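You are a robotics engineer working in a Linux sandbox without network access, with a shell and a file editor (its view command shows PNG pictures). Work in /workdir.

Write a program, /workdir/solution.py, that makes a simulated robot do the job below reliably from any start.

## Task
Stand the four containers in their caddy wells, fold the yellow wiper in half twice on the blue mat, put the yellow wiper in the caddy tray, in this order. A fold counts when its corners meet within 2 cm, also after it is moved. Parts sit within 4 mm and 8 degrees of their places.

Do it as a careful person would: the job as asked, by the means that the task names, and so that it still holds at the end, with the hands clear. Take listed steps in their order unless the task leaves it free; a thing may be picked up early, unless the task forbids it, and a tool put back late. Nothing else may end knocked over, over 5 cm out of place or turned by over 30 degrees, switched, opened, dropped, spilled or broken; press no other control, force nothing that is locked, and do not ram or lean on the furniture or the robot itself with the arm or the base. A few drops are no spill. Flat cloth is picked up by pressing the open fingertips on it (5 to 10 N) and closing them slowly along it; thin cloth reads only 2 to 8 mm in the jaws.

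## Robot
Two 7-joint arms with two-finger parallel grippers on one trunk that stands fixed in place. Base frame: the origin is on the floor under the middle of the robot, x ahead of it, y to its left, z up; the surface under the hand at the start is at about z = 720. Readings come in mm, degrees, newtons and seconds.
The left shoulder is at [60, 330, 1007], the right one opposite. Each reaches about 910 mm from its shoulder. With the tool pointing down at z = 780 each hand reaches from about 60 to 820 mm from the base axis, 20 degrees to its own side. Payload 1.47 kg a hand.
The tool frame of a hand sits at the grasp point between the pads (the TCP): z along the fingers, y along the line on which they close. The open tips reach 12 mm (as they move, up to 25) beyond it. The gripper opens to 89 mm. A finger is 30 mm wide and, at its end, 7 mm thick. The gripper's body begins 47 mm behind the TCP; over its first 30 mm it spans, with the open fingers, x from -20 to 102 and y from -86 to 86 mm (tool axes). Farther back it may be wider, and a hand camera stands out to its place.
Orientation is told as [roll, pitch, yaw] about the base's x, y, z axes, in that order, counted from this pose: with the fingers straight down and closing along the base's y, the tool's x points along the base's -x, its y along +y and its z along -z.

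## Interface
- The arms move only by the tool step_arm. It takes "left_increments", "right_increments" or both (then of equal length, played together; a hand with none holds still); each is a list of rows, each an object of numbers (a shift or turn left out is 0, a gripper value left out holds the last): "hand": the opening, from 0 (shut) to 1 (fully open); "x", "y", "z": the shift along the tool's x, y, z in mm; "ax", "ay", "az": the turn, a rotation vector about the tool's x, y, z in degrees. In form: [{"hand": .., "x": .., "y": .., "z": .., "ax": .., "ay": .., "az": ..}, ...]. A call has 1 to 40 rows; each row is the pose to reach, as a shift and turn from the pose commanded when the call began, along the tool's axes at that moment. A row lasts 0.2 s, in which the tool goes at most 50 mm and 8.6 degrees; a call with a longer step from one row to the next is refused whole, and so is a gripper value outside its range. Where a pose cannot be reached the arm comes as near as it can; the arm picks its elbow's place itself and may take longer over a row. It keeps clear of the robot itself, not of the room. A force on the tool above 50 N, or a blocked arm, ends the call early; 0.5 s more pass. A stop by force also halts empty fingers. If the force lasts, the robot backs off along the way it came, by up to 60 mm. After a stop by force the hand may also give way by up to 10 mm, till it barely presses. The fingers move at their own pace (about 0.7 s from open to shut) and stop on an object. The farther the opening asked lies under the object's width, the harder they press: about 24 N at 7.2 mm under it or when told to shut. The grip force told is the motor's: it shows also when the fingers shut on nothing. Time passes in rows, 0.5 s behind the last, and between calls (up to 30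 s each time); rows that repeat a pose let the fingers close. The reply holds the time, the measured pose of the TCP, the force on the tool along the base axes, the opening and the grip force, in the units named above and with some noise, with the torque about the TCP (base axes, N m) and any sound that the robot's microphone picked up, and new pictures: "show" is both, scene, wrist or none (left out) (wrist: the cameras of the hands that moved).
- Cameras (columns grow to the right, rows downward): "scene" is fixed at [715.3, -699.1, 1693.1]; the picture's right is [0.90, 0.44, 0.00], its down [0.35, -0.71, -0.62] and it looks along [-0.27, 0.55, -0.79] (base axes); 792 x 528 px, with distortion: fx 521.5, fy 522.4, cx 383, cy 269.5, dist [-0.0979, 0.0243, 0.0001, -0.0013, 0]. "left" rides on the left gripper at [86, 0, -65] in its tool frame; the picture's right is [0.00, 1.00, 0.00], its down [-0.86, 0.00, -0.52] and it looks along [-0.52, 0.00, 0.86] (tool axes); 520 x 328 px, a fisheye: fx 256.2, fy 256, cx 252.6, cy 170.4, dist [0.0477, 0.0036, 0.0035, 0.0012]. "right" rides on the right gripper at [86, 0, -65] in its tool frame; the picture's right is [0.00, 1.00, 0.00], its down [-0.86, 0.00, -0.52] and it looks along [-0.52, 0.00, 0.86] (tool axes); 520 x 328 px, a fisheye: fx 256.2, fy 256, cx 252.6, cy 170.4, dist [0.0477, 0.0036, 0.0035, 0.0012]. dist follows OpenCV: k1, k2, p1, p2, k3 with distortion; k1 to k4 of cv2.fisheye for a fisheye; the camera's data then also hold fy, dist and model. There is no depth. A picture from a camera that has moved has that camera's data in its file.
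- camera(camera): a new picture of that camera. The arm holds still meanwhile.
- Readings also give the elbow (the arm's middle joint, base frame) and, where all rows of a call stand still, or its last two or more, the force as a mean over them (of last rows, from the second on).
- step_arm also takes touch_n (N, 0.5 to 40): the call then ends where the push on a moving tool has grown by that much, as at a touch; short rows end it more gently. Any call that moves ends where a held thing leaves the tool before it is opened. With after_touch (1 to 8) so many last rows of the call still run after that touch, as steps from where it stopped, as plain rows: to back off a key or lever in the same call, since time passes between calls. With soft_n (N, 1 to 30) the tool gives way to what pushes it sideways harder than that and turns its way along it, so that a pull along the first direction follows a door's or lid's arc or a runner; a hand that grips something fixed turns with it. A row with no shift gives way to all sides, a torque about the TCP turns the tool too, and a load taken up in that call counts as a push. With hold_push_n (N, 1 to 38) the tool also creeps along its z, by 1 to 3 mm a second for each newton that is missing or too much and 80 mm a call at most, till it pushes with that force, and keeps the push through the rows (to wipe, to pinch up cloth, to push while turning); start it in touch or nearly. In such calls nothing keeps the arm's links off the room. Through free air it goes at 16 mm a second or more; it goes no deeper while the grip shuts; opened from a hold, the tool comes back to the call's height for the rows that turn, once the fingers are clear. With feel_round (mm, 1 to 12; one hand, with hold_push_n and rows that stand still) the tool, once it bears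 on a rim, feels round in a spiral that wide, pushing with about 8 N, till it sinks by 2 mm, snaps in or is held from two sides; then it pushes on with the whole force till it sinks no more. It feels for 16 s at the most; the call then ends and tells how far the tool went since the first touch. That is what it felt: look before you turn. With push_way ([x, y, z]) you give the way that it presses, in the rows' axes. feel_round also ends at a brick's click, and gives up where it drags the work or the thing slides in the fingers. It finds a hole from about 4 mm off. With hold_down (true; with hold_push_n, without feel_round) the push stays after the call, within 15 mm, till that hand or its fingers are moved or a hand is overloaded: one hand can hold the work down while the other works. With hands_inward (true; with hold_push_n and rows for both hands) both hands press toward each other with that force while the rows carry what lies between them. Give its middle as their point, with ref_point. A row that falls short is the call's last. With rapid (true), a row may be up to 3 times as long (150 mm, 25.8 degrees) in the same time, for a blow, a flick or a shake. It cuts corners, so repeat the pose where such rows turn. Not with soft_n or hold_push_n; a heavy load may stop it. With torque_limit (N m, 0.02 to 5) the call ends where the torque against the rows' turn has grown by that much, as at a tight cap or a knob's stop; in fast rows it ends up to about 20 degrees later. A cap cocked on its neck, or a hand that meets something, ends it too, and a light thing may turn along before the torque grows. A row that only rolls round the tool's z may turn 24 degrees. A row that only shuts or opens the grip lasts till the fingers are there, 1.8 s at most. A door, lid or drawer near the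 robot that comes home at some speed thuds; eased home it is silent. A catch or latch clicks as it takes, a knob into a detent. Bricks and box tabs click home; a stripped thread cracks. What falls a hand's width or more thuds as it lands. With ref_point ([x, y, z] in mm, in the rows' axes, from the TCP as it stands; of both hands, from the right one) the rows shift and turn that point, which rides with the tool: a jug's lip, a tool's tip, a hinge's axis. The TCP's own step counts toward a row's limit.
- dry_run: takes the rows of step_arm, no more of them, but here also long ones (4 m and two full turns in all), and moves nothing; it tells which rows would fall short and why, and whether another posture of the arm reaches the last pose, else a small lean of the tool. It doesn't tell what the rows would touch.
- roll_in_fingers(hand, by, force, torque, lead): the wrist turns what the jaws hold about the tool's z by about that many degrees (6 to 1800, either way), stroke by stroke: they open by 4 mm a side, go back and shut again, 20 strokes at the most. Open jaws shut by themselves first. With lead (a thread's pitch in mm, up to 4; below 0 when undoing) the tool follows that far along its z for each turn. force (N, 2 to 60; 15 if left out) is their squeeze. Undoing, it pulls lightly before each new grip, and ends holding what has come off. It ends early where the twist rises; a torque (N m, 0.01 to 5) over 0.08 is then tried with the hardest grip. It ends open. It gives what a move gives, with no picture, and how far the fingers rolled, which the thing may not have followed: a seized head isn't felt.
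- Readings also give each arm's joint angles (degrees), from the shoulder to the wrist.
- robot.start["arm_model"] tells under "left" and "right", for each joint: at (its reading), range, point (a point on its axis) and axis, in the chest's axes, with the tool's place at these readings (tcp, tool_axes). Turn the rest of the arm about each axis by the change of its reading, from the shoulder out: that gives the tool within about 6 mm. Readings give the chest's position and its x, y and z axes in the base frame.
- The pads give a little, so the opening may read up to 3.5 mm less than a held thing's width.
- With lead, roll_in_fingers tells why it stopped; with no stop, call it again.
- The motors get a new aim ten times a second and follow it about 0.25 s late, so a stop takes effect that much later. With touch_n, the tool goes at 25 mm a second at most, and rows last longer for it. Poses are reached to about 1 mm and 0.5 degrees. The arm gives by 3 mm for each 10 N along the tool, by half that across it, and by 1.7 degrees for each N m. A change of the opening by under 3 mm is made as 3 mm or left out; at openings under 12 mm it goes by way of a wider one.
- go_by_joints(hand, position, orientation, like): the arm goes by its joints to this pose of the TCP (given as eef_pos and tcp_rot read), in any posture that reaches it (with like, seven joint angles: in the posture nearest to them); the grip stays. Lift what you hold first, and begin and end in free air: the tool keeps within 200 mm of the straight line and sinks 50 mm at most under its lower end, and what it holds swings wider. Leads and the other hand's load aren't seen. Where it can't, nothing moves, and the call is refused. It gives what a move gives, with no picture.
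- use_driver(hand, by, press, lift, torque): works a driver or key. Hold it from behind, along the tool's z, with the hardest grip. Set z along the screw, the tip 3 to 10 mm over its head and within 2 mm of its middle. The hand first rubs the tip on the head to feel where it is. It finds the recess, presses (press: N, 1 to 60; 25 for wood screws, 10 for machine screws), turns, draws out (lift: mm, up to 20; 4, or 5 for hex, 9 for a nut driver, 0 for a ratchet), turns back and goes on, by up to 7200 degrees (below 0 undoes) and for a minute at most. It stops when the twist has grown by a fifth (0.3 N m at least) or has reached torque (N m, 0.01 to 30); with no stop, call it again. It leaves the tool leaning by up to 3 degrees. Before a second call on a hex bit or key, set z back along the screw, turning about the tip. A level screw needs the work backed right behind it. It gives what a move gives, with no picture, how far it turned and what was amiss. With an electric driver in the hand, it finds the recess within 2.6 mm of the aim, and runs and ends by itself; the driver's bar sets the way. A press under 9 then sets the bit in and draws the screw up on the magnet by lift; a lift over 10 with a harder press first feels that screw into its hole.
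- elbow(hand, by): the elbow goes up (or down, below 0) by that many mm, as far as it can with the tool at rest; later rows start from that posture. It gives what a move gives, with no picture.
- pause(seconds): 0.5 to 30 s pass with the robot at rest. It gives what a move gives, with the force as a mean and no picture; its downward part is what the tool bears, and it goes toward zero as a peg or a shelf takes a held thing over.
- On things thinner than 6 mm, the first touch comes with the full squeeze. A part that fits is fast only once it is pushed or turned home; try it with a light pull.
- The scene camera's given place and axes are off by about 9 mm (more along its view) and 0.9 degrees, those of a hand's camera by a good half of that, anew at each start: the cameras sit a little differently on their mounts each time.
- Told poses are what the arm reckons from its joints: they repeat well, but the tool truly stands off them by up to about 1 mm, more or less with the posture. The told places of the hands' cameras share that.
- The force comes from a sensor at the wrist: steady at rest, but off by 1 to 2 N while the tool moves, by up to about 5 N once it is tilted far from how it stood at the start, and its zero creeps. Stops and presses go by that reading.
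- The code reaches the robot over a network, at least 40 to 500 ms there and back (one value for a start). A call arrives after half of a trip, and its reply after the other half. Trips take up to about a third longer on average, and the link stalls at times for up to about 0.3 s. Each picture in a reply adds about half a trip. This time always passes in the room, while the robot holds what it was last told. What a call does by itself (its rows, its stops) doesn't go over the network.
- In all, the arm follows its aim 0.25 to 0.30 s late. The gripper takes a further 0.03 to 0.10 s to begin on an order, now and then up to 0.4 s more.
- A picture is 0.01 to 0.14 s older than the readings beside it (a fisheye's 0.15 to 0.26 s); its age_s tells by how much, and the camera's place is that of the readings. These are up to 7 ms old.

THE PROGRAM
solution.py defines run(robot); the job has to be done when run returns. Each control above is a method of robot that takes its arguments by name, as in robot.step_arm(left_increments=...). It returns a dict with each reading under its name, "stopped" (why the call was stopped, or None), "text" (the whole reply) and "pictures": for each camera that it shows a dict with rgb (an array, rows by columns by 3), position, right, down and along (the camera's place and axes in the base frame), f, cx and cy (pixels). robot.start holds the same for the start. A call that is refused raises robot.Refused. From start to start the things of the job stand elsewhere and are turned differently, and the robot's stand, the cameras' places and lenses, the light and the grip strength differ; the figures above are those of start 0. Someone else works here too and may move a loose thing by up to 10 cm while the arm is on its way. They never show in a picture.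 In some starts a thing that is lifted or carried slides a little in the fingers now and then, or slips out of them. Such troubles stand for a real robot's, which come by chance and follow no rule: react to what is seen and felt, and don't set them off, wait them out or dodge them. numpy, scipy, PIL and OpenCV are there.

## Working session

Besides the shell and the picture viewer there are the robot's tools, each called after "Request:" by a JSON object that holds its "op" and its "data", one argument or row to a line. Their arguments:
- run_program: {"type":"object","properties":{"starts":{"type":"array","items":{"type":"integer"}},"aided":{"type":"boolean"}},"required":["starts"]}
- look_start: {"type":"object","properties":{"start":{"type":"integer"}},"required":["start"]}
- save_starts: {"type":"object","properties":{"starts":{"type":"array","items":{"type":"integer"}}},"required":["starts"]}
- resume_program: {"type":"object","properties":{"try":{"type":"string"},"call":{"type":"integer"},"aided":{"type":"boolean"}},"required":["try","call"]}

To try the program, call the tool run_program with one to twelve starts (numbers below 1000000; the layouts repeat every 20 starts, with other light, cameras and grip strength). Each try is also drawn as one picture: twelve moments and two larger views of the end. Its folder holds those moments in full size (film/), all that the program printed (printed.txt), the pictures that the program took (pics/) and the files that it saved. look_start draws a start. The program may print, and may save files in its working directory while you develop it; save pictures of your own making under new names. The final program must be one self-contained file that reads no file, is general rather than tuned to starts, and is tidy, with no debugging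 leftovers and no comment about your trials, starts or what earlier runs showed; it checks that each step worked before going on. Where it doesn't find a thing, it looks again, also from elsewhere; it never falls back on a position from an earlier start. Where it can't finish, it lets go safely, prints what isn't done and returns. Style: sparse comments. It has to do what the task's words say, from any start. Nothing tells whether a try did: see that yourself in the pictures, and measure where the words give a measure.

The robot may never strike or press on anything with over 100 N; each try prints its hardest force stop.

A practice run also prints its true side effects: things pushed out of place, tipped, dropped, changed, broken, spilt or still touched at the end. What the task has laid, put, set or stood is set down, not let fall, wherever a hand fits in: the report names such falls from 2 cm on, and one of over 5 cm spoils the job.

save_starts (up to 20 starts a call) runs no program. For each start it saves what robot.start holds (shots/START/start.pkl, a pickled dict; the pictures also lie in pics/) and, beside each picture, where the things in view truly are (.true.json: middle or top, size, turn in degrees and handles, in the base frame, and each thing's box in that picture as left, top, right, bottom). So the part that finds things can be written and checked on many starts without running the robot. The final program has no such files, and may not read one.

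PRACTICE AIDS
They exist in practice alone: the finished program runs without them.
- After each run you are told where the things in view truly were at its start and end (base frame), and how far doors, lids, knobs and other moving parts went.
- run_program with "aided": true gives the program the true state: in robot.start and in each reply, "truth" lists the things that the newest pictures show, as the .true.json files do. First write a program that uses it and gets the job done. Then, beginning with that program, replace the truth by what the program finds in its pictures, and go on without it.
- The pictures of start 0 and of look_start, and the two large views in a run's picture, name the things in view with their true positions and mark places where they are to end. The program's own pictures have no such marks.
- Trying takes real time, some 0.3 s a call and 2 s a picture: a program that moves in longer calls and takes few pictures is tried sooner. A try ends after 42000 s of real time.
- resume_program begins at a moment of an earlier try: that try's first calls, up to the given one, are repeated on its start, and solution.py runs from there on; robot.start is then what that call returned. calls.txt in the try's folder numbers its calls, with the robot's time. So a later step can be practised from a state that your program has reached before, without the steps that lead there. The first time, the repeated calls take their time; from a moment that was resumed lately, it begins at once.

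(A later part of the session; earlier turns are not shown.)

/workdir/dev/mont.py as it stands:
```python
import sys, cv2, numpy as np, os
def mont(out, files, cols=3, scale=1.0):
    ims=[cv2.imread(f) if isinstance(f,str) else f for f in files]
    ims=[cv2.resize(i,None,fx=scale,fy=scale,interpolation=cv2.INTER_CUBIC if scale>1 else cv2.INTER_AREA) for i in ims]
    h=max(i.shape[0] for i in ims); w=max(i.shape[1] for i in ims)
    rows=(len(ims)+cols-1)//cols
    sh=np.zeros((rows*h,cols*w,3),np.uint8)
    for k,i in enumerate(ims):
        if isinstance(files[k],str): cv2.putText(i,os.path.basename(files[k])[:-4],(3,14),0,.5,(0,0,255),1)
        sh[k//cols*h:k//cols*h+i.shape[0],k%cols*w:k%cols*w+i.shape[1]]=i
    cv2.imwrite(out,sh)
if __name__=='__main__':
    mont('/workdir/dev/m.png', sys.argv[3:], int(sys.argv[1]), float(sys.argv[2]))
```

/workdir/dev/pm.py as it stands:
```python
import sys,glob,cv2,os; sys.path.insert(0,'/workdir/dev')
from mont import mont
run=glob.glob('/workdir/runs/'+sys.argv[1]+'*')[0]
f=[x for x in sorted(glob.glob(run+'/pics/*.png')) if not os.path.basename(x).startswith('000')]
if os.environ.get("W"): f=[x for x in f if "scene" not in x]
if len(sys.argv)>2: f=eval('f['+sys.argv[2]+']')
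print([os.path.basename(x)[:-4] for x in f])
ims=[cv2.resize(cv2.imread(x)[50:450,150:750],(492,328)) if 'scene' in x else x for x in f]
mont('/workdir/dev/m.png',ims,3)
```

Request:
{"op": "resume_program", "data": {
  "try": "010_start5",
  "call": 61,
  "aided": true
}}

```text
start 5: the program ran to its end; ended at 217 s after 62 calls; force stops 0; side effects: none; picture: runs/015_start5/film.png
truly, at the start (base frame, mm): rinse bottle middle [411.0, 227.0, 790.0], turned -65.0 degrees; swab canister middle [332.0, 317.0, 773.0], turned 1.0 degrees; duster can middle [348.0, 412.0, 782.0], turned 9.0 degrees; lens fluid vial middle [419.0, 354.0, 764.0], turned 172.0 degrees; yellow wiper middle [429.0, -39.0, 734.0], its own corners [[459.0, 0.0, 721.0], [528.0, -42.0, 733.0], [341.0, -135.0, 721.0], [395.0, 35.0, 721.0]], 30% lying open; blue mat top [480.0, -30.0, 720.0], turned -90.0 degrees; caddy tray top [420.0, -340.0, 724.0], turned -90.0 degrees; wipe-down caddy middle [456.0, -340.0, 737.0], turned -90.0 degrees
truly, at the end (base frame, mm): rinse bottle middle [411.0, 227.0, 790.0], turned -65.0 degrees; swab canister middle [332.0, 317.0, 773.0], turned 1.0 degrees; duster can middle [348.0, 412.0, 782.0], turned 9.0 degrees; lens fluid vial middle [419.0, 354.0, 764.0], turned 172.0 degrees; yellow wiper middle [545.0, 41.0, 724.0], its own corners [[475.0, 189.0, 721.0], [627.0, 147.0, 721.0], [661.0, -124.0, 724.0], [436.0, -71.0, 721.0]], 85% lying open; blue mat top [480.0, -30.0, 720.0], turned -90.0 degrees; caddy tray top [420.0, -340.0, 724.0], turned -90.0 degrees; laser line leaflet middle [791.0, -50.0, 853.0], turned 90.0 degrees; wipe-down caddy middle [456.0, -340.0, 737.0], turned -90.0 degrees; beam shield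 middle [920.0, 255.0, 775.0], turned 180.0 degrees; beam shield middle [970.0, 255.0, 775.0], turned 180.0 degrees; laser tube middle [968.0, 351.0, 745.0], turned -90.0 degrees; filter slide middle [1020.0, 255.0, 749.0], turned 180.0 degrees
ead right [619.8, -145.1, 744.4] [-0.1, 0.9, 0.6] 48.3
flat corners [[351.0, 113.0, 721.0], [641.0, 134.0, 721.0], [659.0, -162.0, 723.0], [418.0, -167.0, 721.0]] open 0.91 top 740.0 sides [291. 297. 241. 288.] t 152.1 wall 181
pinch left o 0.5 post 746.3 7.0 W 4.8 3.1 None dt 8.0 wall 230
pinch right o 0.5 post 747.7 7.5 W 2.4 11.9 None dt 8.0 wall 230
pinched corners [[372.0, 101.0, 721.0], [620.0, 143.0, 721.0], [650.0, -147.0, 723.0], [431.0, -152.0, 721.0]] open 0.83 top 742.0 sides [252. 292. 219. 260.] t 170.1 wall 232
   tip left out 15 below 1
   tip right out 19 below 3
stretch 234.8 T 2.548901904916009
hang corners [[572.0, 126.0, 1005.0], [596.0, 96.0, 800.0], [591.0, -194.0, 844.0], [560.0, -139.0, 979.0]] open 0.19 top 1038.0 sides [209. 293. 149. 267.] t 174.2 wall 257
   tip left out 12 below 21
   tip right out 15 below 47
laid corners [[338.0, 124.0, 721.0], [509.0, 91.0, 722.0], [537.0, -185.0, 723.0], [347.0, -132.0, 721.0]] open 0.8 top 739.0 sides [174. 277. 197. 256.] t 181.4 wall 298
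   tip left out 15 below 6
   tip right out -2 below 4
spread left [320.0, 122.2, 747.4] [0.0, 0.0, -0.2] 48.9
spread right [319.8, -143.0, 747.0] [0.2, 0.4, -0.1] 48.9
flat corners [[305.0, 126.0, 721.0], [507.0, 83.0, 721.0], [536.0, -192.0, 724.0], [318.0, -161.0, 721.0]] open 0.86 top 744.0 sides [207. 277. 220. 287.] t 187.3 wall 326
pinch left o 0.5 post 746.1 8.0 W 2.1 28.4 None dt 3.6 wall 354
pinch right o 0.5 post 746.7 5.6 W 8.1 23.8 None dt 3.6 wall 354
pinched corners [[303.0, 124.0, 721.0], [498.0, 64.0, 721.0], [527.0, -178.0, 721.0], [336.0, -160.0, 721.0]] open 0.78 top 741.0 sides [204. 244. 192. 286.] t 198.6 wall 358
   tip left out 16 below 1
   tip right out 22 below 2
stretch 220.1 T 4.649165401180285
hang corners [[351.0, 193.0, 873.0], [385.0, 90.0, 956.0], [387.0, -139.0, 1011.0], [371.0, -85.0, 811.0]] open 0.25 top 1039.0 sides [137. 236. 208. 286.] t 202.9 wall 385
   tip left out -3 below 72
   tip right out 17 below 17
laid corners [[463.0, 171.0, 721.0], [592.0, 112.0, 721.0], [609.0, -138.0, 721.0], [436.0, -87.0, 721.0]] open 0.77 top 747.0 sides [142. 251. 180. 259.] t 210.1 wall 427
   tip left out 2 below 4
   tip right out 17 below 9
spread left [619.4, 115.7, 745.1] [-0.5, 0.0, 1.3] 48.9
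spread right [620.7, -135.7, 745.8] [-0.1, 0.8, -0.1] 49.2
flat corners [[475.0, 189.0, 721.0], [627.0, 147.0, 721.0], [661.0, -124.0, 724.0], [436.0, -71.0, 721.0]] open 0.85 top 742.0 sides [158. 273. 231. 263.] t 216.1 wall 452
```

```bash
cd /workdir; tail -1 runs/015*/calls.txt; head -22 runs/015*/printed.txt | cut -c1-190; W=1 python3 dev/pm.py 015 -6:
```

```text
123 217.0 s camera
 corners [[275.0, 126.0, 721.0], [569.0, 131.0, 721.0], [566.0, -160.0, 721.0], [292.0, -150.0, 721.0]] open 0.89 top 745.0 sides [294. 291. 274. 277.] t 111.2 wall 2
pinch left o 0.5 post 746.0 6.9 W 2.7 5.1 None dt 7.8 wall 46
pinch right o 0.5 post 745.9 7.4 W 0.0 22.8 None dt 7.8 wall 46
pinch right o 0.6 post 746.1 6.9 W 8.7 23.4 None dt 5.9 wall 90
pinched corners [[297.0, 120.0, 721.0], [556.0, 115.0, 721.0], [561.0, -139.0, 721.0], [319.0, -169.0, 722.0]] open 0.87 top 740.0 sides [259. 254. 244. 290.] t 133.5 wall 93
   tip left out 16 below 1
   tip right out 18 below 1
stretch 240.1 T 3.0498869179192316
hang corners [[370.0, 116.0, 788.0], [386.0, 116.0, 1010.0], [391.0, -132.0, 999.0], [397.0, -166.0, 814.0]] open 0.17 top 1045.0 sides [223. 248. 188. 284.] t 137.8 wall 118
   tip left out 8 below 18
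   tip right out 9 below 29
laid corners [[354.0, 116.0, 721.0], [616.0, 120.0, 721.0], [623.0, -148.0, 721.0], [417.0, -166.0, 721.0]] open 0.85 top 744.0 sides [262. 268. 207. 289.] t 145.2 wall 157
   tip left out 17 below 5
   tip right out 28 below 5
spread left [619.7, 124.9, 744.3] [-0.6, -1.0, 2.4] 49.2
spread right [619.8, -145.1, 744.4] [-0.1, 0.9, 0.6] 48.3
flat corners [[351.0, 113.0, 721.0], [641.0, 134.0, 721.0], [659.0, -162.0, 723.0], [418.0, -167.0, 721.0]] open 0.91 top 740.0 sides [291. 297. 241. 288.] t 152.1 wall 181
pinch left o 0.5 post 746.3 7.0 W 4.8 3.1 None dt 8.0 wall 230
pinch right o 0.5 post 747.7 7.5 W 2.4 11.9 None dt 8.0 wall 230
pinched corners [[372.0, 101.0, 721.0], [620.0, 143.0, 721.0], [650.0, -147.0, 723.0], [431.0, -152.0, 721.0]] open 0.83 top 742.0 sides [252. 292. 219. 260.] t 170.1 wall 232
   tip left out 15 below 1
   tip right out 19 below 3
['108_left', '109_right', '128_left', '129_right', '148_left', '149_right']
```

View /workdir/dev/m.png

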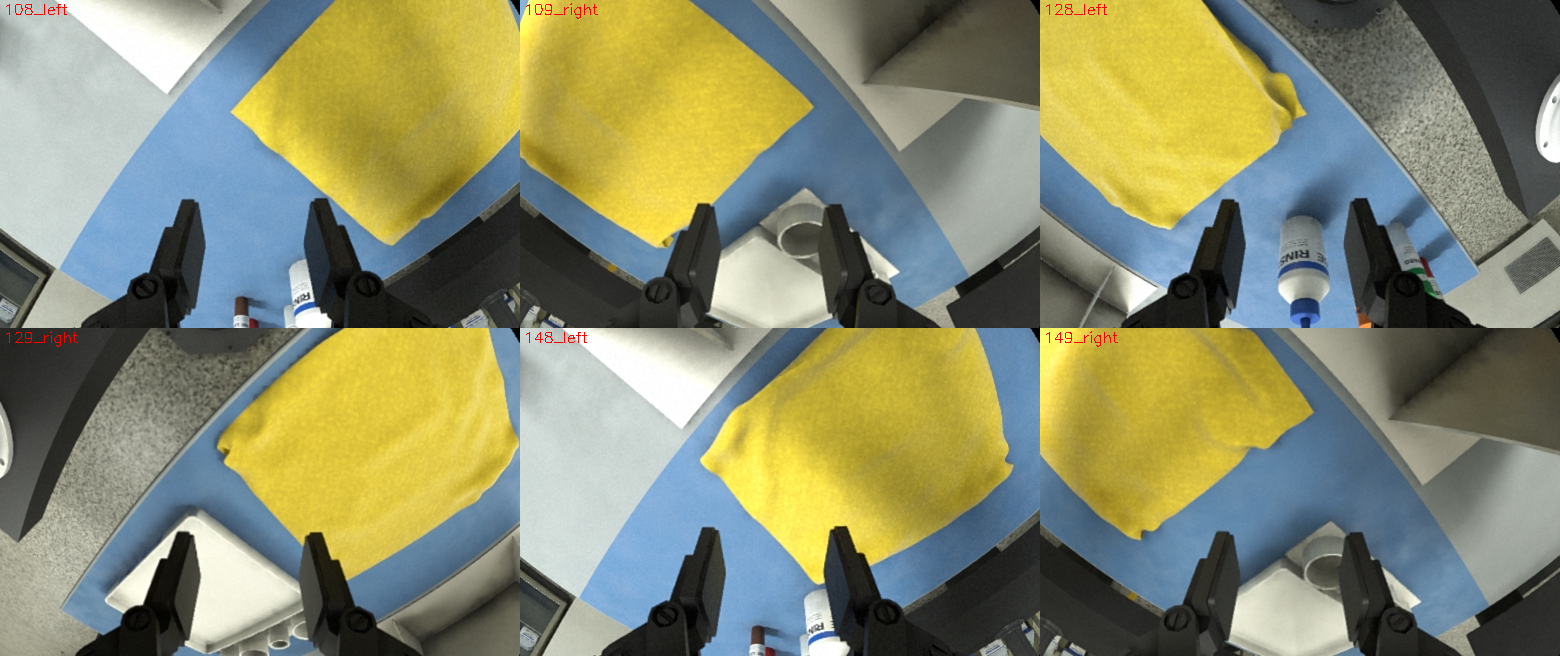

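```bash
cd /workdir; ls; ls dev runs; cat dev/lib0.py
```

```text
dev
pics
runs
shots
solution.py
start0
dev:
e1.py
e10.py
e11.py
e12.py
e2.py
e3.py
e4.py
e5.py
e6.py
e7.py
e8.py
e9.py
lib0.py
m.png
mont.py
pm.py
sheet.py
sheet_left_0.png
sheet_left_10.png
sheet_right_0.png
sheet_right_10.png
sheet_scene_0.png
sheet_scene_12.png
sheet_scene_16.png
sheet_scene_4.png
sheet_scene_8.png

runs:
002_start0
003_start5
004_start5
005_start5
006_start5
007_start5
008_start5
009_start5
010_start5
011_start5
012_start7
013_start5
014_start5
015_start5
import pickle
import time
import cv2
import numpy as np
from scipy.spatial.transform import Rotation as Rot

DOWN = np.diag([-1.0, 1.0, -1.0])
def rot_of(rpy):
    return Rot.from_euler("xyz", rpy, degrees=True).as_matrix() @ DOWN
def down(yaw=0.0, pitch=0.0, roll=0.0):
    return rot_of([roll, pitch, yaw])

class Bot:
    def __init__(self, robot):
        self.robot = robot
        self.r = robot.start
        self.n = 0
        self.t0 = time.time()
    def pose(self, h):
        return np.array(self.r[h + "_eef_pos"], float), rot_of(self.r[h + "_tcp_rot"])
    def note(self, tag=""):
        r = self.r
        print(tag, "t", r["t"], "wall %.0f" % (time.time() - self.t0), "stop", r["stopped"])
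        for h in ("left", "right"):
            print("   ", h, r[h + "_eef_pos"], r[h + "_tcp_rot"], "F", r[h + "_force"], "w", r[h + "_grip_width"], r[h + "_gripper_force"], r[h + "_joint angles"])
    def rows(self, h, poses, hand=None):
        p0, R0 = self.pose(h)
        out = []
        for i, (p, R) in enumerate(poses):
            d = R0.T @ (p - p0)
            a = Rot.from_matrix(R0.T @ R).as_rotvec(degrees=True)
            row = dict(x=d[0], y=d[1], z=d[2], ax=a[0], ay=a[1], az=a[2])
            if hand is not None:
                row["hand"] = hand
            out.append({k: float(v) for k, v in row.items()})
        return out
    def step(self, **kw):
        self.r = self.robot.step_arm(**kw)
        return self.r
    def move(self, goals, speed=200.0, hand=None, turn=40.0, **kw):
        n = 1
        legs = {}
        for h, (p, R) in goals.items():
            p0, R0 = self.pose(h)
            p = np.array(p, float)
            R = R0 if R is None else R
            w = Rot.from_matrix(R0.T @ R).as_rotvec()
            legs[h] = p0, R0, p, w
            n = max(n, int(np.ceil(np.linalg.norm(p - p0) / (speed * .2))), int(np.ceil(np.degrees(np.linalg.norm(w)) / (turn * .2))))
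        ps = {h: [(p0 + (p - p0) * s, R0 @ Rot.from_rotvec(w * s).as_matrix()) for s in np.arange(1, n + 1) / n] for h, (p0, R0, p, w) in legs.items()}
        return self.play(ps, hand, **kw)
    def play(self, ps, hand=None, **kw):
        n = len(next(iter(ps.values())))
        for i in range(0, n, 40):
            a = {h + "_increments": self.rows(h, v[i:i + 40], hand) for h, v in ps.items()}
            k = dict(kw)
            if i + 40 < n:
                k.pop("show", None)
            self.step(**a, **k)
            if self.r["stopped"]:
                break
        return self.r
    def snap(self, cam, tag=None):
        r = self.robot.camera(camera=cam)
        self.n += 1
        keep = {k: v for k, v in r.items()}
        pickle.dump(keep, open("snap_%02d_%s.pkl" % (self.n, tag or cam), "wb"))
        self.last = r
        return r
    def thing(self, name, r=None):
        for t in (r or self.last).get("truth", []):
            if t["name"] == name:
                return t

SH = {"left": np.array([60., 330.]), "right": np.array([60., -330.])}
def like(h, p, yaw):
    d = np.array(p[:2]) - SH[h]
    az = np.degrees(np.arctan2(d[1], d[0]))
    s = 1 if h == "left" else -1
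    j7 = (s * (yaw - az)) % 360 - 180
    return [-s * az, 10, 0, 115, 0, 55, float(np.clip(j7, -174, 174))]
def joints(b, h, p, yaw):
    b.r = b.robot.go_by_joints(hand=h, position=[float(v) for v in p], orientation=[0, 0, float((yaw + 180) % 360 - 180)], like=like(h, p, yaw))
def grip(b, hs, v, n=4, **kw):
    return b.step(**{h + "_increments": [dict(hand=v)] * n for h in hs}, **kw)
def pinch(b, h, xy, yaw, o=.3, n=8, push=7, zs=750):
    b.move({h: ([xy[0], xy[1], 790], down(yaw))}, hand=o)
    b.move({h: ([xy[0], xy[1], zs], down(yaw))}, speed=100)
    b.step(**{h + "_increments": [dict(hand=o)] * 5 + [dict(hand=float(v)) for v in np.linspace(o, 0, n)] + [dict(hand=0)] * 2}, hold_push_n=push)
    print("pinch", h, b.r[h + "_eef_pos"], b.r[h + "_force"], b.r[h + "_grip_width"], b.r["stopped"], "t", b.r["t"], "wall %.0f" % (time.time() - b.t0))
def cloth(b, tag=""):
    b.snap("scene")
    w = b.thing("yellow wiper")
    C = np.array(w["own_corners"])
    print(tag, "corners", C.tolist(), "open", w["lies_open"], "top", w["top_z"], "sides", np.linalg.norm(C - np.roll(C, -1, 0), axis=1).round(), "t", b.r["t"], "wall %.0f" % (time.time() - b.t0))
    return C

def pinch2(b, G, o=.35, push=7, zs=750):
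    b.move({h: ([xy[0], xy[1], 800], down(yaw)) for h, (xy, yaw) in G.items()}, hand=o)
    b.move({h: ([xy[0], xy[1], zs], down(yaw)) for h, (xy, yaw) in G.items()}, speed=100)
    ramp = [float(v) for v in np.arange(o, .14, -.05)]
    b.step(**{h + "_increments": [dict(hand=o)] * 4 + [dict(hand=v) for v in ramp] + [dict(hand=0)] * 4 for h in G}, hold_push_n=push)
    for h in G:
        print("pinch", h, b.r[h + "_eef_pos"], b.r[h + "_force"], b.r[h + "_grip_width"], b.r[h + "_gripper_force"], b.r["stopped"], "t", b.r["t"], "wall %.0f" % (time.time() - b.t0))
def lay(b, x0, x1, ys, ztop=1050, zend=752, n=16):
    b.move({h: ([x0, y, ztop + 10], down(yw)) for h, (y, yw) in ys.items()}, speed=150)
    ps = {h: [(np.array([x0 + (x1 - x0) * s, y, ztop + (zend - ztop) * min(1, s / .92)]), down(yw)) for s in np.arange(1, n + 1) / n] for h, (y, yw) in ys.items()}
    b.play(ps)
def U(a):
    return np.array([np.cos(np.radians(a)), np.sin(np.radians(a))])

def pinch3(b, G, o=.5, push=7, step=.1, low=.15, settle=4, zs=750):
    b.move({h: ([xy[0], xy[1], 775], down(yaw)) for h, (xy, yaw) in G.items()}, hand=o)
    b.move({h: ([xy[0], xy[1], zs], down(yaw)) for h, (xy, yaw) in G.items()}, speed=100)
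    t0 = b.r["t"]
    b.step(**{h + "_increments": [dict(hand=o)] * settle for h in G}, hold_push_n=push)
    f0 = {h: (b.r[h + "_force"][2], b.r[h + "_eef_pos"][2]) for h in G}
    t1 = b.r["t"]
    ramp = [float(v) for v in np.arange(o - step, low, -step)]
    b.step(**{h + "_increments": [dict(hand=v) for v in ramp] + [dict(hand=0)] * 4 for h in G}, hold_push_n=push)
    for h in G:
        print("pinch", h, "o", o, "pre", f0[h], "post", b.r[h + "_eef_pos"][2], b.r[h + "_force"][2], "W", b.r[h + "_grip_width"], b.r[h + "_gripper_force"], b.r["stopped"], "dt %.1f %.1f" % (t1 - t0, b.r["t"] - t1), "wall %.0f" % (time.time() - b.t0))
def pinch_retry(b, G, os=(.5, .6, .7), **kw):
    b.move({h: ([xy[0], xy[1], 800], down(yaw)) for h, (xy, yaw) in G.items()}, hand=os[0])
    for o in os:
        pinch3(b, G, o, **kw)
        G = {h: v for h, v in G.items() if b.r[h + "_grip_width"] < 1}
        if not G: return True
    return False
def spread(b, D, o=.55, push=3, n=6):
    """Open while pressing; each hand travels by D[h] (base xy)."""
    b.step(**{h + "_increments": [dict(hand=0)] * 6 for h in D}, hold_push_n=push)
    a = {}
    for h, d in D.items():
        p, R = b.pose(h)
        rows = b.rows(h, [(p + np.r_[d, 0] * s, R) for s in np.arange(1, n + 1) / n])
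        for r, s in zip(rows, np.arange(1, n + 1) / n):
            r["hand"] = float(max(.15, o * s))
        a[h + "_increments"] = rows
    b.step(**a, hold_push_n=push)
    for h in D: print("spread", h, b.r[h + "_eef_pos"], b.r[h + "_force"], b.r[h + "_grip_width"])
def up(b, hs, z, **kw):
    b.move({h: (np.r_[b.pose(h)[0][:2], z], None) for h in hs}, **kw)
H2 = ["left", "right"]
def pair(m, an, d, z, out=False):
    k = 180 if out else 0
    return {"left": (np.r_[m + U(an) * d / 2, z], down(an + k)), "right": (np.r_[m - U(an) * d / 2, z], down(an + 180 + k))}
def sweep(b, a, c, n, out=False, zf=None):
    ps = {h: [] for h in H2}
    for s in np.arange(1, n + 1) / n:
        v = [np.array(x) + (np.array(y) - np.array(x)) * s for x, y in zip(a, c)]
        if zf: v[3] = a[3] + (c[3] - a[3]) * zf(s)
        for h, q in pair(*v, out).items(): ps[h].append(q)
    b.play(ps)
    return c
def state(b):
    L, R = b.pose("left")[0], b.pose("right")[0]
    v = (L - R)[:2]
    return [(L + R)[:2] / 2, np.degrees(np.arctan2(v[1], v[0])), np.linalg.norm(v), (L[2] + R[2]) / 2]
def stretch(b, out=False, step=3, limit=1.2, n=12):
    m, an, d, z = state(b)
    for k in range(n):
        b.move(pair(m, an, d + 2 * step * (k + 1), z, out), speed=50)
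        T = (np.array(b.r["right_force"][:2]) - b.r["left_force"][:2]) @ U(an) / 2
        if T > limit: break
    print("stretch", state(b), "T", T)
def unit(v): return v / np.linalg.norm(v)
def ang(v): return np.degrees(np.arctan2(v[1], v[0]))
def pairy(m, an, d, z, k):
    return {"left": (np.r_[m + U(an) * d / 2, z], down(an + k[0])), "right": (np.r_[m - U(an) * d / 2, z], down(an + k[1]))}
def sweepy(b, a, c, n, k, zf=None):
    ps = {h: [] for h in H2}
    for s in np.arange(1, n + 1) / n:
        v = [np.array(x) + (np.array(y) - np.array(x)) * s for x, y in zip(a, c)]
        if zf: v[3] = a[3] + (c[3] - a[3]) * zf(s)
        for h, q in pairy(*v, k).items(): ps[h].append(q)
    b.play(ps)
    return c
def stretchy(b, k, step=3, limit=1.0, n=12):
    m, an, d, z = state(b)
    for i in range(n):
        b.move(pairy(m, an, d + 2 * step * (i + 1), z, k), speed=50)
        T = (np.array(b.r["right_force"][:2]) - b.r["left_force"][:2]) @ U(an) / 2
        if T > limit: break
    print("stretch", np.round(state(b)[2], 1), "T", T)
def tips(b, C, idx, D):
    for h, i in zip(H2, idx):
        p = b.pose(h)[0]
        print("   tip", h, "out %.0f" % ((C[i][:2] - p[:2]) @ D[h]), "below %.0f" % (p[2] - 24 - C[i][2]))
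def pinch4(b, G, o=.5, push=7, step=.1, low=.15, settle=4, zs=750):
    b.move({h: ([xy[0], xy[1], 775], down(yaw)) for h, (xy, yaw) in G.items()}, hand=o)
    b.move({h: ([xy[0], xy[1], zs], down(yaw)) for h, (xy, yaw) in G.items()}, speed=100)
    t1 = b.r["t"]
    ramp = [float(v) for v in np.arange(o - step, low, -step)]
    b.step(**{h + "_increments": [dict(hand=o)] * settle + [dict(hand=v) for v in ramp] + [dict(hand=0)] for h in G}, hold_push_n=push)
    for h in G:
        print("pinch", h, "o", o, "post", b.r[h + "_eef_pos"][2], b.r[h + "_force"][2], "W", b.r[h + "_grip_width"], b.r[h + "_gripper_force"], b.r["stopped"], "dt %.1f" % (b.r["t"] - t1), "wall %.0f" % (time.time() - b.t0))
def pinch_retry(b, G, os=(.5, .6, .7), **kw):
    b.move({h: ([xy[0], xy[1], 800], down(yaw)) for h, (xy, yaw) in G.items()}, hand=os[0])
    for o in os:
        pinch4(b, G, o, **kw)
        G = {h: v for h, v in G.items() if b.r[h + "_grip_width"] < 1}
        if not G: return True
    return False
```

View /workdir/start0/pics/000_scene.png

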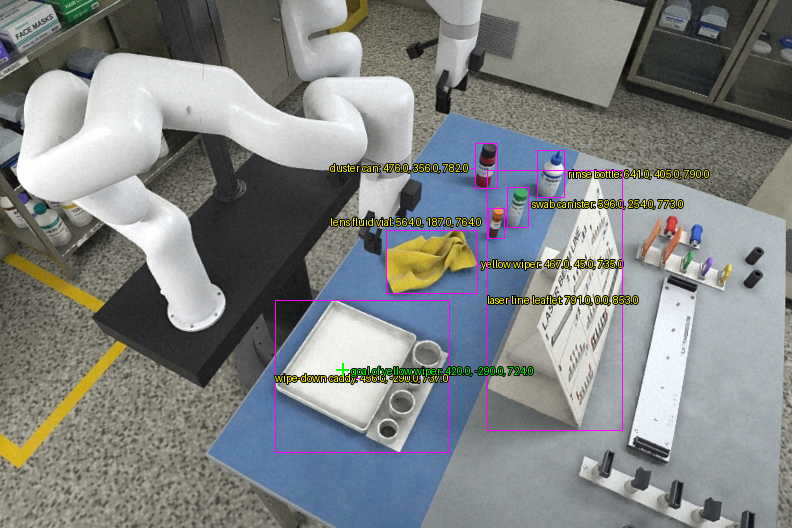

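```bash
cd /workdir; for i in 7 8 9 10 11 12; do echo "#### e$i"; cat dev/e$i.py; done; cat dev/pm.py
```

```text
#### e7
def run(robot):
    b = Bot(robot)
    b.r = robot.pause(seconds=.5)
    C = cloth(b)[:, :2]
    H = ["left", "right"]
    spread(b, {"left": [-30, 0], "right": [-30, 0]})
    cloth(b); b.snap("left"); b.snap("right")
    up(b, H, 830)
    C = cloth(b)[:, :2]
    L, R = (C[0] + C[1]) / 2 + [0, -14], (C[2] + C[3]) / 2 + [0, 14]
    b.move({"left": ([L[0], L[1], 900], down(90)), "right": ([R[0], R[1], 900], down(-90))}); b.snap("left"); b.snap("right")
    if not pinch_retry(b, {"left": (L, 90), "right": (R, -90)}, os=(.6, .7)): return
    cloth(b)
    S = {"left": L, "right": R}; yw = {"left": 90, "right": -90}
    b.move({h: (np.r_[S[h], 895], down(yw[h])) for h in H}, speed=100); b.note()
    cloth(b); b.snap("left")
    ps = {h: [(np.r_[S[h] + [170 * s, 0], 750 + 135 * min(1, (1 - s) / .9)], down(yw[h])) for s in np.arange(1, 13) / 12] for h in H}
    b.play(ps); b.note()
    cloth(b); b.snap("left")
    grip(b, H, .5)
    up(b, H, 850)
    cloth(b); b.snap("left"); b.snap("right")
#### e8
def run(robot):
    b = Bot(robot)
    b.r = robot.pause(seconds=.5)
    C = cloth(b)[:, :2]
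    h = "right"; H = [h]
    b.move({"left": ([520, 330, 980], down(90))})
    S = np.array([540, (C[0, 1] + C[1, 1] + C[2, 1] + C[3, 1]) / 4])
    b.move({h: (np.r_[S, 900], down(-5))}); b.snap(h)
    if not pinch_retry(b, {h: (S, -5)}, os=(.7, .8)): return
    cloth(b); b.snap(h)
    b.move({h: (np.r_[S, 895], down(-5))}, speed=100); b.note()
    cloth(b); b.snap(h)
    ps = {h: [(np.r_[S + [0, 0] + np.array([0, -150]) * s, 752 + 133 * min(1, (1 - s) / .9)], down(-5)) for s in np.arange(1, 13) / 12]}
    b.play(ps); b.note()
    cloth(b); b.snap(h)
    grip(b, H, .5)
    up(b, H, 880)
    b.move({h: ([540, -100, 880], down(-5))})
    cloth(b); b.snap(h)
#### e9
def run(robot):
    b = Bot(robot)
    joints(b, "left", [450, 120, 960], 270)
    joints(b, "right", [450, -120, 960], 90)
    m = np.array([450., 0.])
    for an in (90, 45):
        b.move({"left": (np.r_[m + U(an) * 100, 930], down(an + 180)), "right": (np.r_[m - U(an) * 100, 930], down(an))}, hand=.6)
        for d in (160, 150, 140, 130, 120, 110, 100):
            b.move({"left": (np.r_[m + U(an) * d / 2, 930], down(an + 180)), "right": (np.r_[m - U(an) * d / 2, 930], down(an))}, speed=40, touch_n=5)
            L, R = b.pose("left")[0], b.pose("right")[0]
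            print(an, d, np.linalg.norm(L - R).round(1), b.r["left_force"], b.r["left_tcp_rot"], b.r["right_tcp_rot"], b.r["left_joint angles"][6], b.r["right_joint angles"][6], b.r["stopped"], [l for l in b.r["text"].split("\n") if "short" in l or "clear" in l])
            if d == 140: b.snap("scene"); b.snap("left")
            if b.r["stopped"]: break
        b.snap("scene")
#### e10
def run(robot):
    b = Bot(robot)
    b.r = robot.pause(seconds=.5)
    C = cloth(b)[:, :2]
    e = unit(C[1] - C[2]); an = ang(e); n = U(an + 90)
    G = {"left": (C[1] - e * 14 + n * 27, an), "right": (C[2] + e * 14 + n * 27, an + 180)}
    b.move({h: (np.r_[xy, 850], down(y)) for h, (xy, y) in G.items()})
    if not pinch_retry(b, G): return
    s = state(b)
    sweep(b, s, [np.array([400, -10]), 90, s[2] - 4, 1060], 12)
    stretch(b)
    cloth(b); b.snap("left")
    s = state(b); s[2] -= 3
    s = sweep(b, s, [np.array([310, -10]), 90, s[2], 1040], 5)
    sweep(b, s, [np.array([620, -10]), 90, s[2], 752], 16, zf=lambda t: min(1, t / .92))
    cloth(b)
    spread(b, {"left": [24, 0], "right": [24, 0]})
    up(b, H2, 830)
    cloth(b)
    b.move({"left": ([480, 30, 1050], down(90)), "right": ([400, -330, 950], down(-90))}, hand=1)
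    b.snap("left")
#### e11
def foldlay(b, G, m_end, an_end, dirn, out, o, half=146):
    b.move({h: (np.r_[xy, 830], down(y)) for h, (xy, y) in G.items()})
    if not pinch_retry(b, G, os=o): return False
    cloth(b, "pinched")
    s = state(b)
    s = sweep(b, s, [s[0], s[1], s[2], 745 + half + 12], 8, out)
    u = U(an_end + 90) * dirn
    s = sweep(b, s, [m_end - u * 165, an_end, s[2], s[3]], max(6, int(abs(an_end - s[1]) / 5)), out)
    cloth(b, "hanging")
    sweep(b, s, [m_end, an_end, s[2], 754], 14, out, zf=lambda t: min(1, t / .95))
    cloth(b, "laid")
    grip(b, H2, .4)
    up(b, H2, 860)
    return cloth(b, "free")[:, :2]
def run(robot):
    b = Bot(robot)
    b.r = robot.pause(seconds=.5)
    s = state(b); s[2] -= 3
    s = sweep(b, s, [np.array([300, -10]), 90, s[2], 1040], 5)
    s = sweep(b, s, [np.array([590, -10]), 90, s[2], 772], 16, zf=lambda t: min(1, t / .92))
    s = sweep(b, s, [np.array([570, -10]), 90, s[2], 749], 4)
    cloth(b)
    spread(b, {"left": [40, 0], "right": [40, 0]})
    up(b, H2, 830)
    C = cloth(b, "flat")[:, :2]
    L, R = (C[0] + C[1]) / 2, (C[2] + C[3]) / 2
    an = ang(L - R); e = U(an)
    C = foldlay(b, {"left": (L - 14 * e, an), "right": (R + 14 * e, an + 180)}, np.array([470, 70]), 20, 1, False, (.55, .65))
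    b.move({"left": ([600, 200, 950], down(20)), "right": ([380, -100, 950], down(-160))})
    b.snap("right")
#### e12
def run(robot):
    b = Bot(robot)
    b.r = robot.pause(seconds=.5)
    C = cloth(b)[:, :2]
    for rnd in range(3):
        far = rnd % 2 == 0
        idx = (1, 2) if far else (0, 3)
        sg = 1 if far else -1
        an = ang(C[idx[0]] - C[idx[1]])
        k = (45 * sg, 180 - 45 * sg)
        D = {"left": U(an - 45 * sg), "right": U(an - 135 * sg)}
        G = {h: (C[i] - D[h] * 36, an + kk) for h, i, kk in zip(H2, idx, k)}
        b.move({h: (np.r_[xy, 850], down(y)) for h, (xy, y) in G.items()})
        if not pinch_retry(b, G): return
        tips(b, cloth(b, "pinched"), idx, D)
        s = state(b)
        x0, x1 = (320, 600) if far else (630, 340)
        sweepy(b, s, [np.array([x0 + 60 * sg, -10]), 90, s[2] - 4, 1055], 10, k)
        stretchy(b, k)
        D = {"left": U(90 - 45 * sg), "right": U(90 - 135 * sg)}
        tips(b, cloth(b, "hang"), idx, D)
        s = state(b); s[2] -= 4
        s = sweepy(b, s, [np.array([x0, -10]), 90, s[2], 1035], 4, k)
        s = sweepy(b, s, [np.array([x1, -10]), 90, s[2], 775], 16, k, zf=lambda t: min(1, t / .92))
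        s = sweepy(b, s, [np.array([x1 + 3 * sg, -10]), 90, s[2], 749], 3, k)
        tips(b, cloth(b, "laid"), idx, D)
        spread(b, {h: D[h] * 24 for h in H2})
        up(b, H2, 880)
        C = cloth(b, "flat")[:, :2]
        b.snap("left"); b.snap("right")
import sys,glob,cv2,os; sys.path.insert(0,'/workdir/dev')
from mont import mont
run=glob.glob('/workdir/runs/'+sys.argv[1]+'*')[0]
f=[x for x in sorted(glob.glob(run+'/pics/*.png')) if not os.path.basename(x).startswith('000')]
if os.environ.get("W"): f=[x for x in f if "scene" not in x]
if len(sys.argv)>2: f=eval('f['+sys.argv[2]+']')
print([os.path.basename(x)[:-4] for x in f])
ims=[cv2.resize(cv2.imread(x)[50:450,150:750],(492,328)) if 'scene' in x else x for x in f]
mont('/workdir/dev/m.png',ims,3)
```

```bash
cd /workdir; cat runs/013_start5/printed.txt | cut -c1-260; cat runs/013_start5/calls.txt | tail -40 | cut -c1-160; cat shots/0/pics/*scene*.true.json | head -120
```

```text
 corners [[275.0, 126.0, 721.0], [569.0, 131.0, 721.0], [566.0, -160.0, 721.0], [292.0, -150.0, 721.0]] open 0.89 top 745.0 sides [294. 291. 274. 277.] t 111.2 wall 2
pinch left o 0.5 pre (7.9, 745.0) post 746.5 6.8 W 2.7 12.3 None dt 1.5 7.6 wall 51
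pinch right o 0.5 pre (8.1, 744.6) post 745.9 7.3 W 2.7 6.6 None dt 1.5 7.6 wall 51
stretch [array([399.05,  -8.05]), np.float64(89.63777788201351), np.float64(268.9053736911927), np.float64(1055.55)] T 1.3003004912773228
 corners [[392.0, 139.0, 777.0], [402.0, 140.0, 1016.0], [400.0, -157.0, 1015.0], [406.0, -150.0, 781.0]] open 0.07 top 1044.0 sides [239. 297. 234. 289.] t 131.2 wall 78
 corners [[368.0, 138.0, 721.0], [608.0, 135.0, 721.0], [611.0, -156.0, 721.0], [376.0, -155.0, 723.0]] open 0.86 top 742.0 sides [240. 291. 235. 293.] t 137.7 wall 114
spread left [643.5, 122.1, 745.9] [0.0, -0.1, 0.2] 49.2
spread right [643.9, -141.3, 745.1] [-0.4, 0.3, 1.1] 49.2
 corners [[368.0, 138.0, 721.0], [606.0, 135.0, 722.0], [607.0, -158.0, 721.0], [376.0, -155.0, 723.0]] open 0.89 top 735.0 sides [238. 293. 231. 293.] t 144.1 wall 145
44 90.3 s step_arm
45 90.6 s camera
46 91.6 s step_arm
47 92.6 s step_arm
48 93.6 s step_arm
49 94.7 s step_arm
50 95.6 s step_arm
51 95.9 s camera
52 97.8 s step_arm
53 101.8 s step_arm
54 103.0 s pause
55 103.3 s camera
56 105.3 s step_arm
57 107.3 s step_arm
58 107.5 s camera
59 107.9 s camera
60 108.3 s camera
61 109.9 s step_arm
62 111.2 s pause
63 111.4 s camera
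64 113.7 s step_arm
65 114.8 s step_arm
66 115.8 s step_arm
67 117.0 s step_arm
68 118.5 s step_arm
69 126.1 s step_arm
70 129.3 s step_arm
71 130.2 s step_arm
72 131.2 s step_arm
73 131.5 s camera
74 131.8 s camera
75 133.7 s step_arm
76 137.7 s step_arm
77 137.9 s camera
78 140.0 s step_arm
79 141.9 s step_arm
80 144.1 s step_arm
81 144.4 s camera
82 147.8 s step_arm
83 148.0 s camera
{"time_s": 0.0, "things": [{"name": "rinse bottle", "centre": [641.0, 405.0, 790.0], "size": [51.0, 51.0, 140.0], "yaw": -30.0, "tilt": 0, "foot_top_z": [720.0, 860.0], "box": [537, 150, 564, 197]}, {"name": "swab canister", "centre": [596.0, 254.0, 773.0], "size": [33.0, 33.0, 106.0], "yaw": 19.0, "tilt": 0, "foot_top_z": [720.0, 826.0], "box": [507, 187, 528, 227]}, {"name": "duster can", "centre": [476.0, 356.0, 782.0], "size": [41.0, 41.0, 125.0], "yaw": 165.0, "tilt": 0, "foot_top_z": [720.0, 845.0], "box": [475, 143, 497, 188]}, {"name": "lens fluid vial", "centre": [564.0, 187.0, 764.0], "size": [23.0, 23.0, 88.0], "yaw": -22.0, "tilt": 0, "foot_top_z": [720.0, 808.0], "box": [488, 208, 504, 238]}, {"name": "yellow wiper", "centre": [467.0, 45.0, 735.0], "corners": [[486.0, 138.0, 730.0], [357.0, 7.0, 737.0], [425.0, -86.0, 721.0], [565.0, 67.0, 740.0]], "top_z": 771.0, "own_corners": [[489.0, 86.0, 721.0], [565.0, 67.0, 740.0], [402.0, -49.0, 721.0], [407.0, 104.0, 721.0]], "lies_open": 0.3, "box": [386, 230, 477, 293]}, {"name": "blue mat", "top": [480.0, 20.0, 720.0], "size": [1190.0, 410.0], "yaw": -90.0}, {"name": "caddy tray", "top": [420.0, -290.0, 724.0], "size": [224.0, 196.0], "yaw": -90.0}, {"name": "wipe-down caddy", "centre": [456.0, -290.0, 737.0], "size": [234.0, 278.0, 34.0], "yaw": -90.0, "tilt": 0, "foot_top_z": [720.0, 754.0], "box": [275, 300, 449, 452]}, {"name":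 "laser line leaflet", "centre": [791.0, 0.0, 853.0], "size": [420.0, 193.0, 265.0], "yaw": 90.0, "tilt": 0, "foot_top_z": [720.0, 985.0], "box": [487, 170, 622, 430]}]}
```

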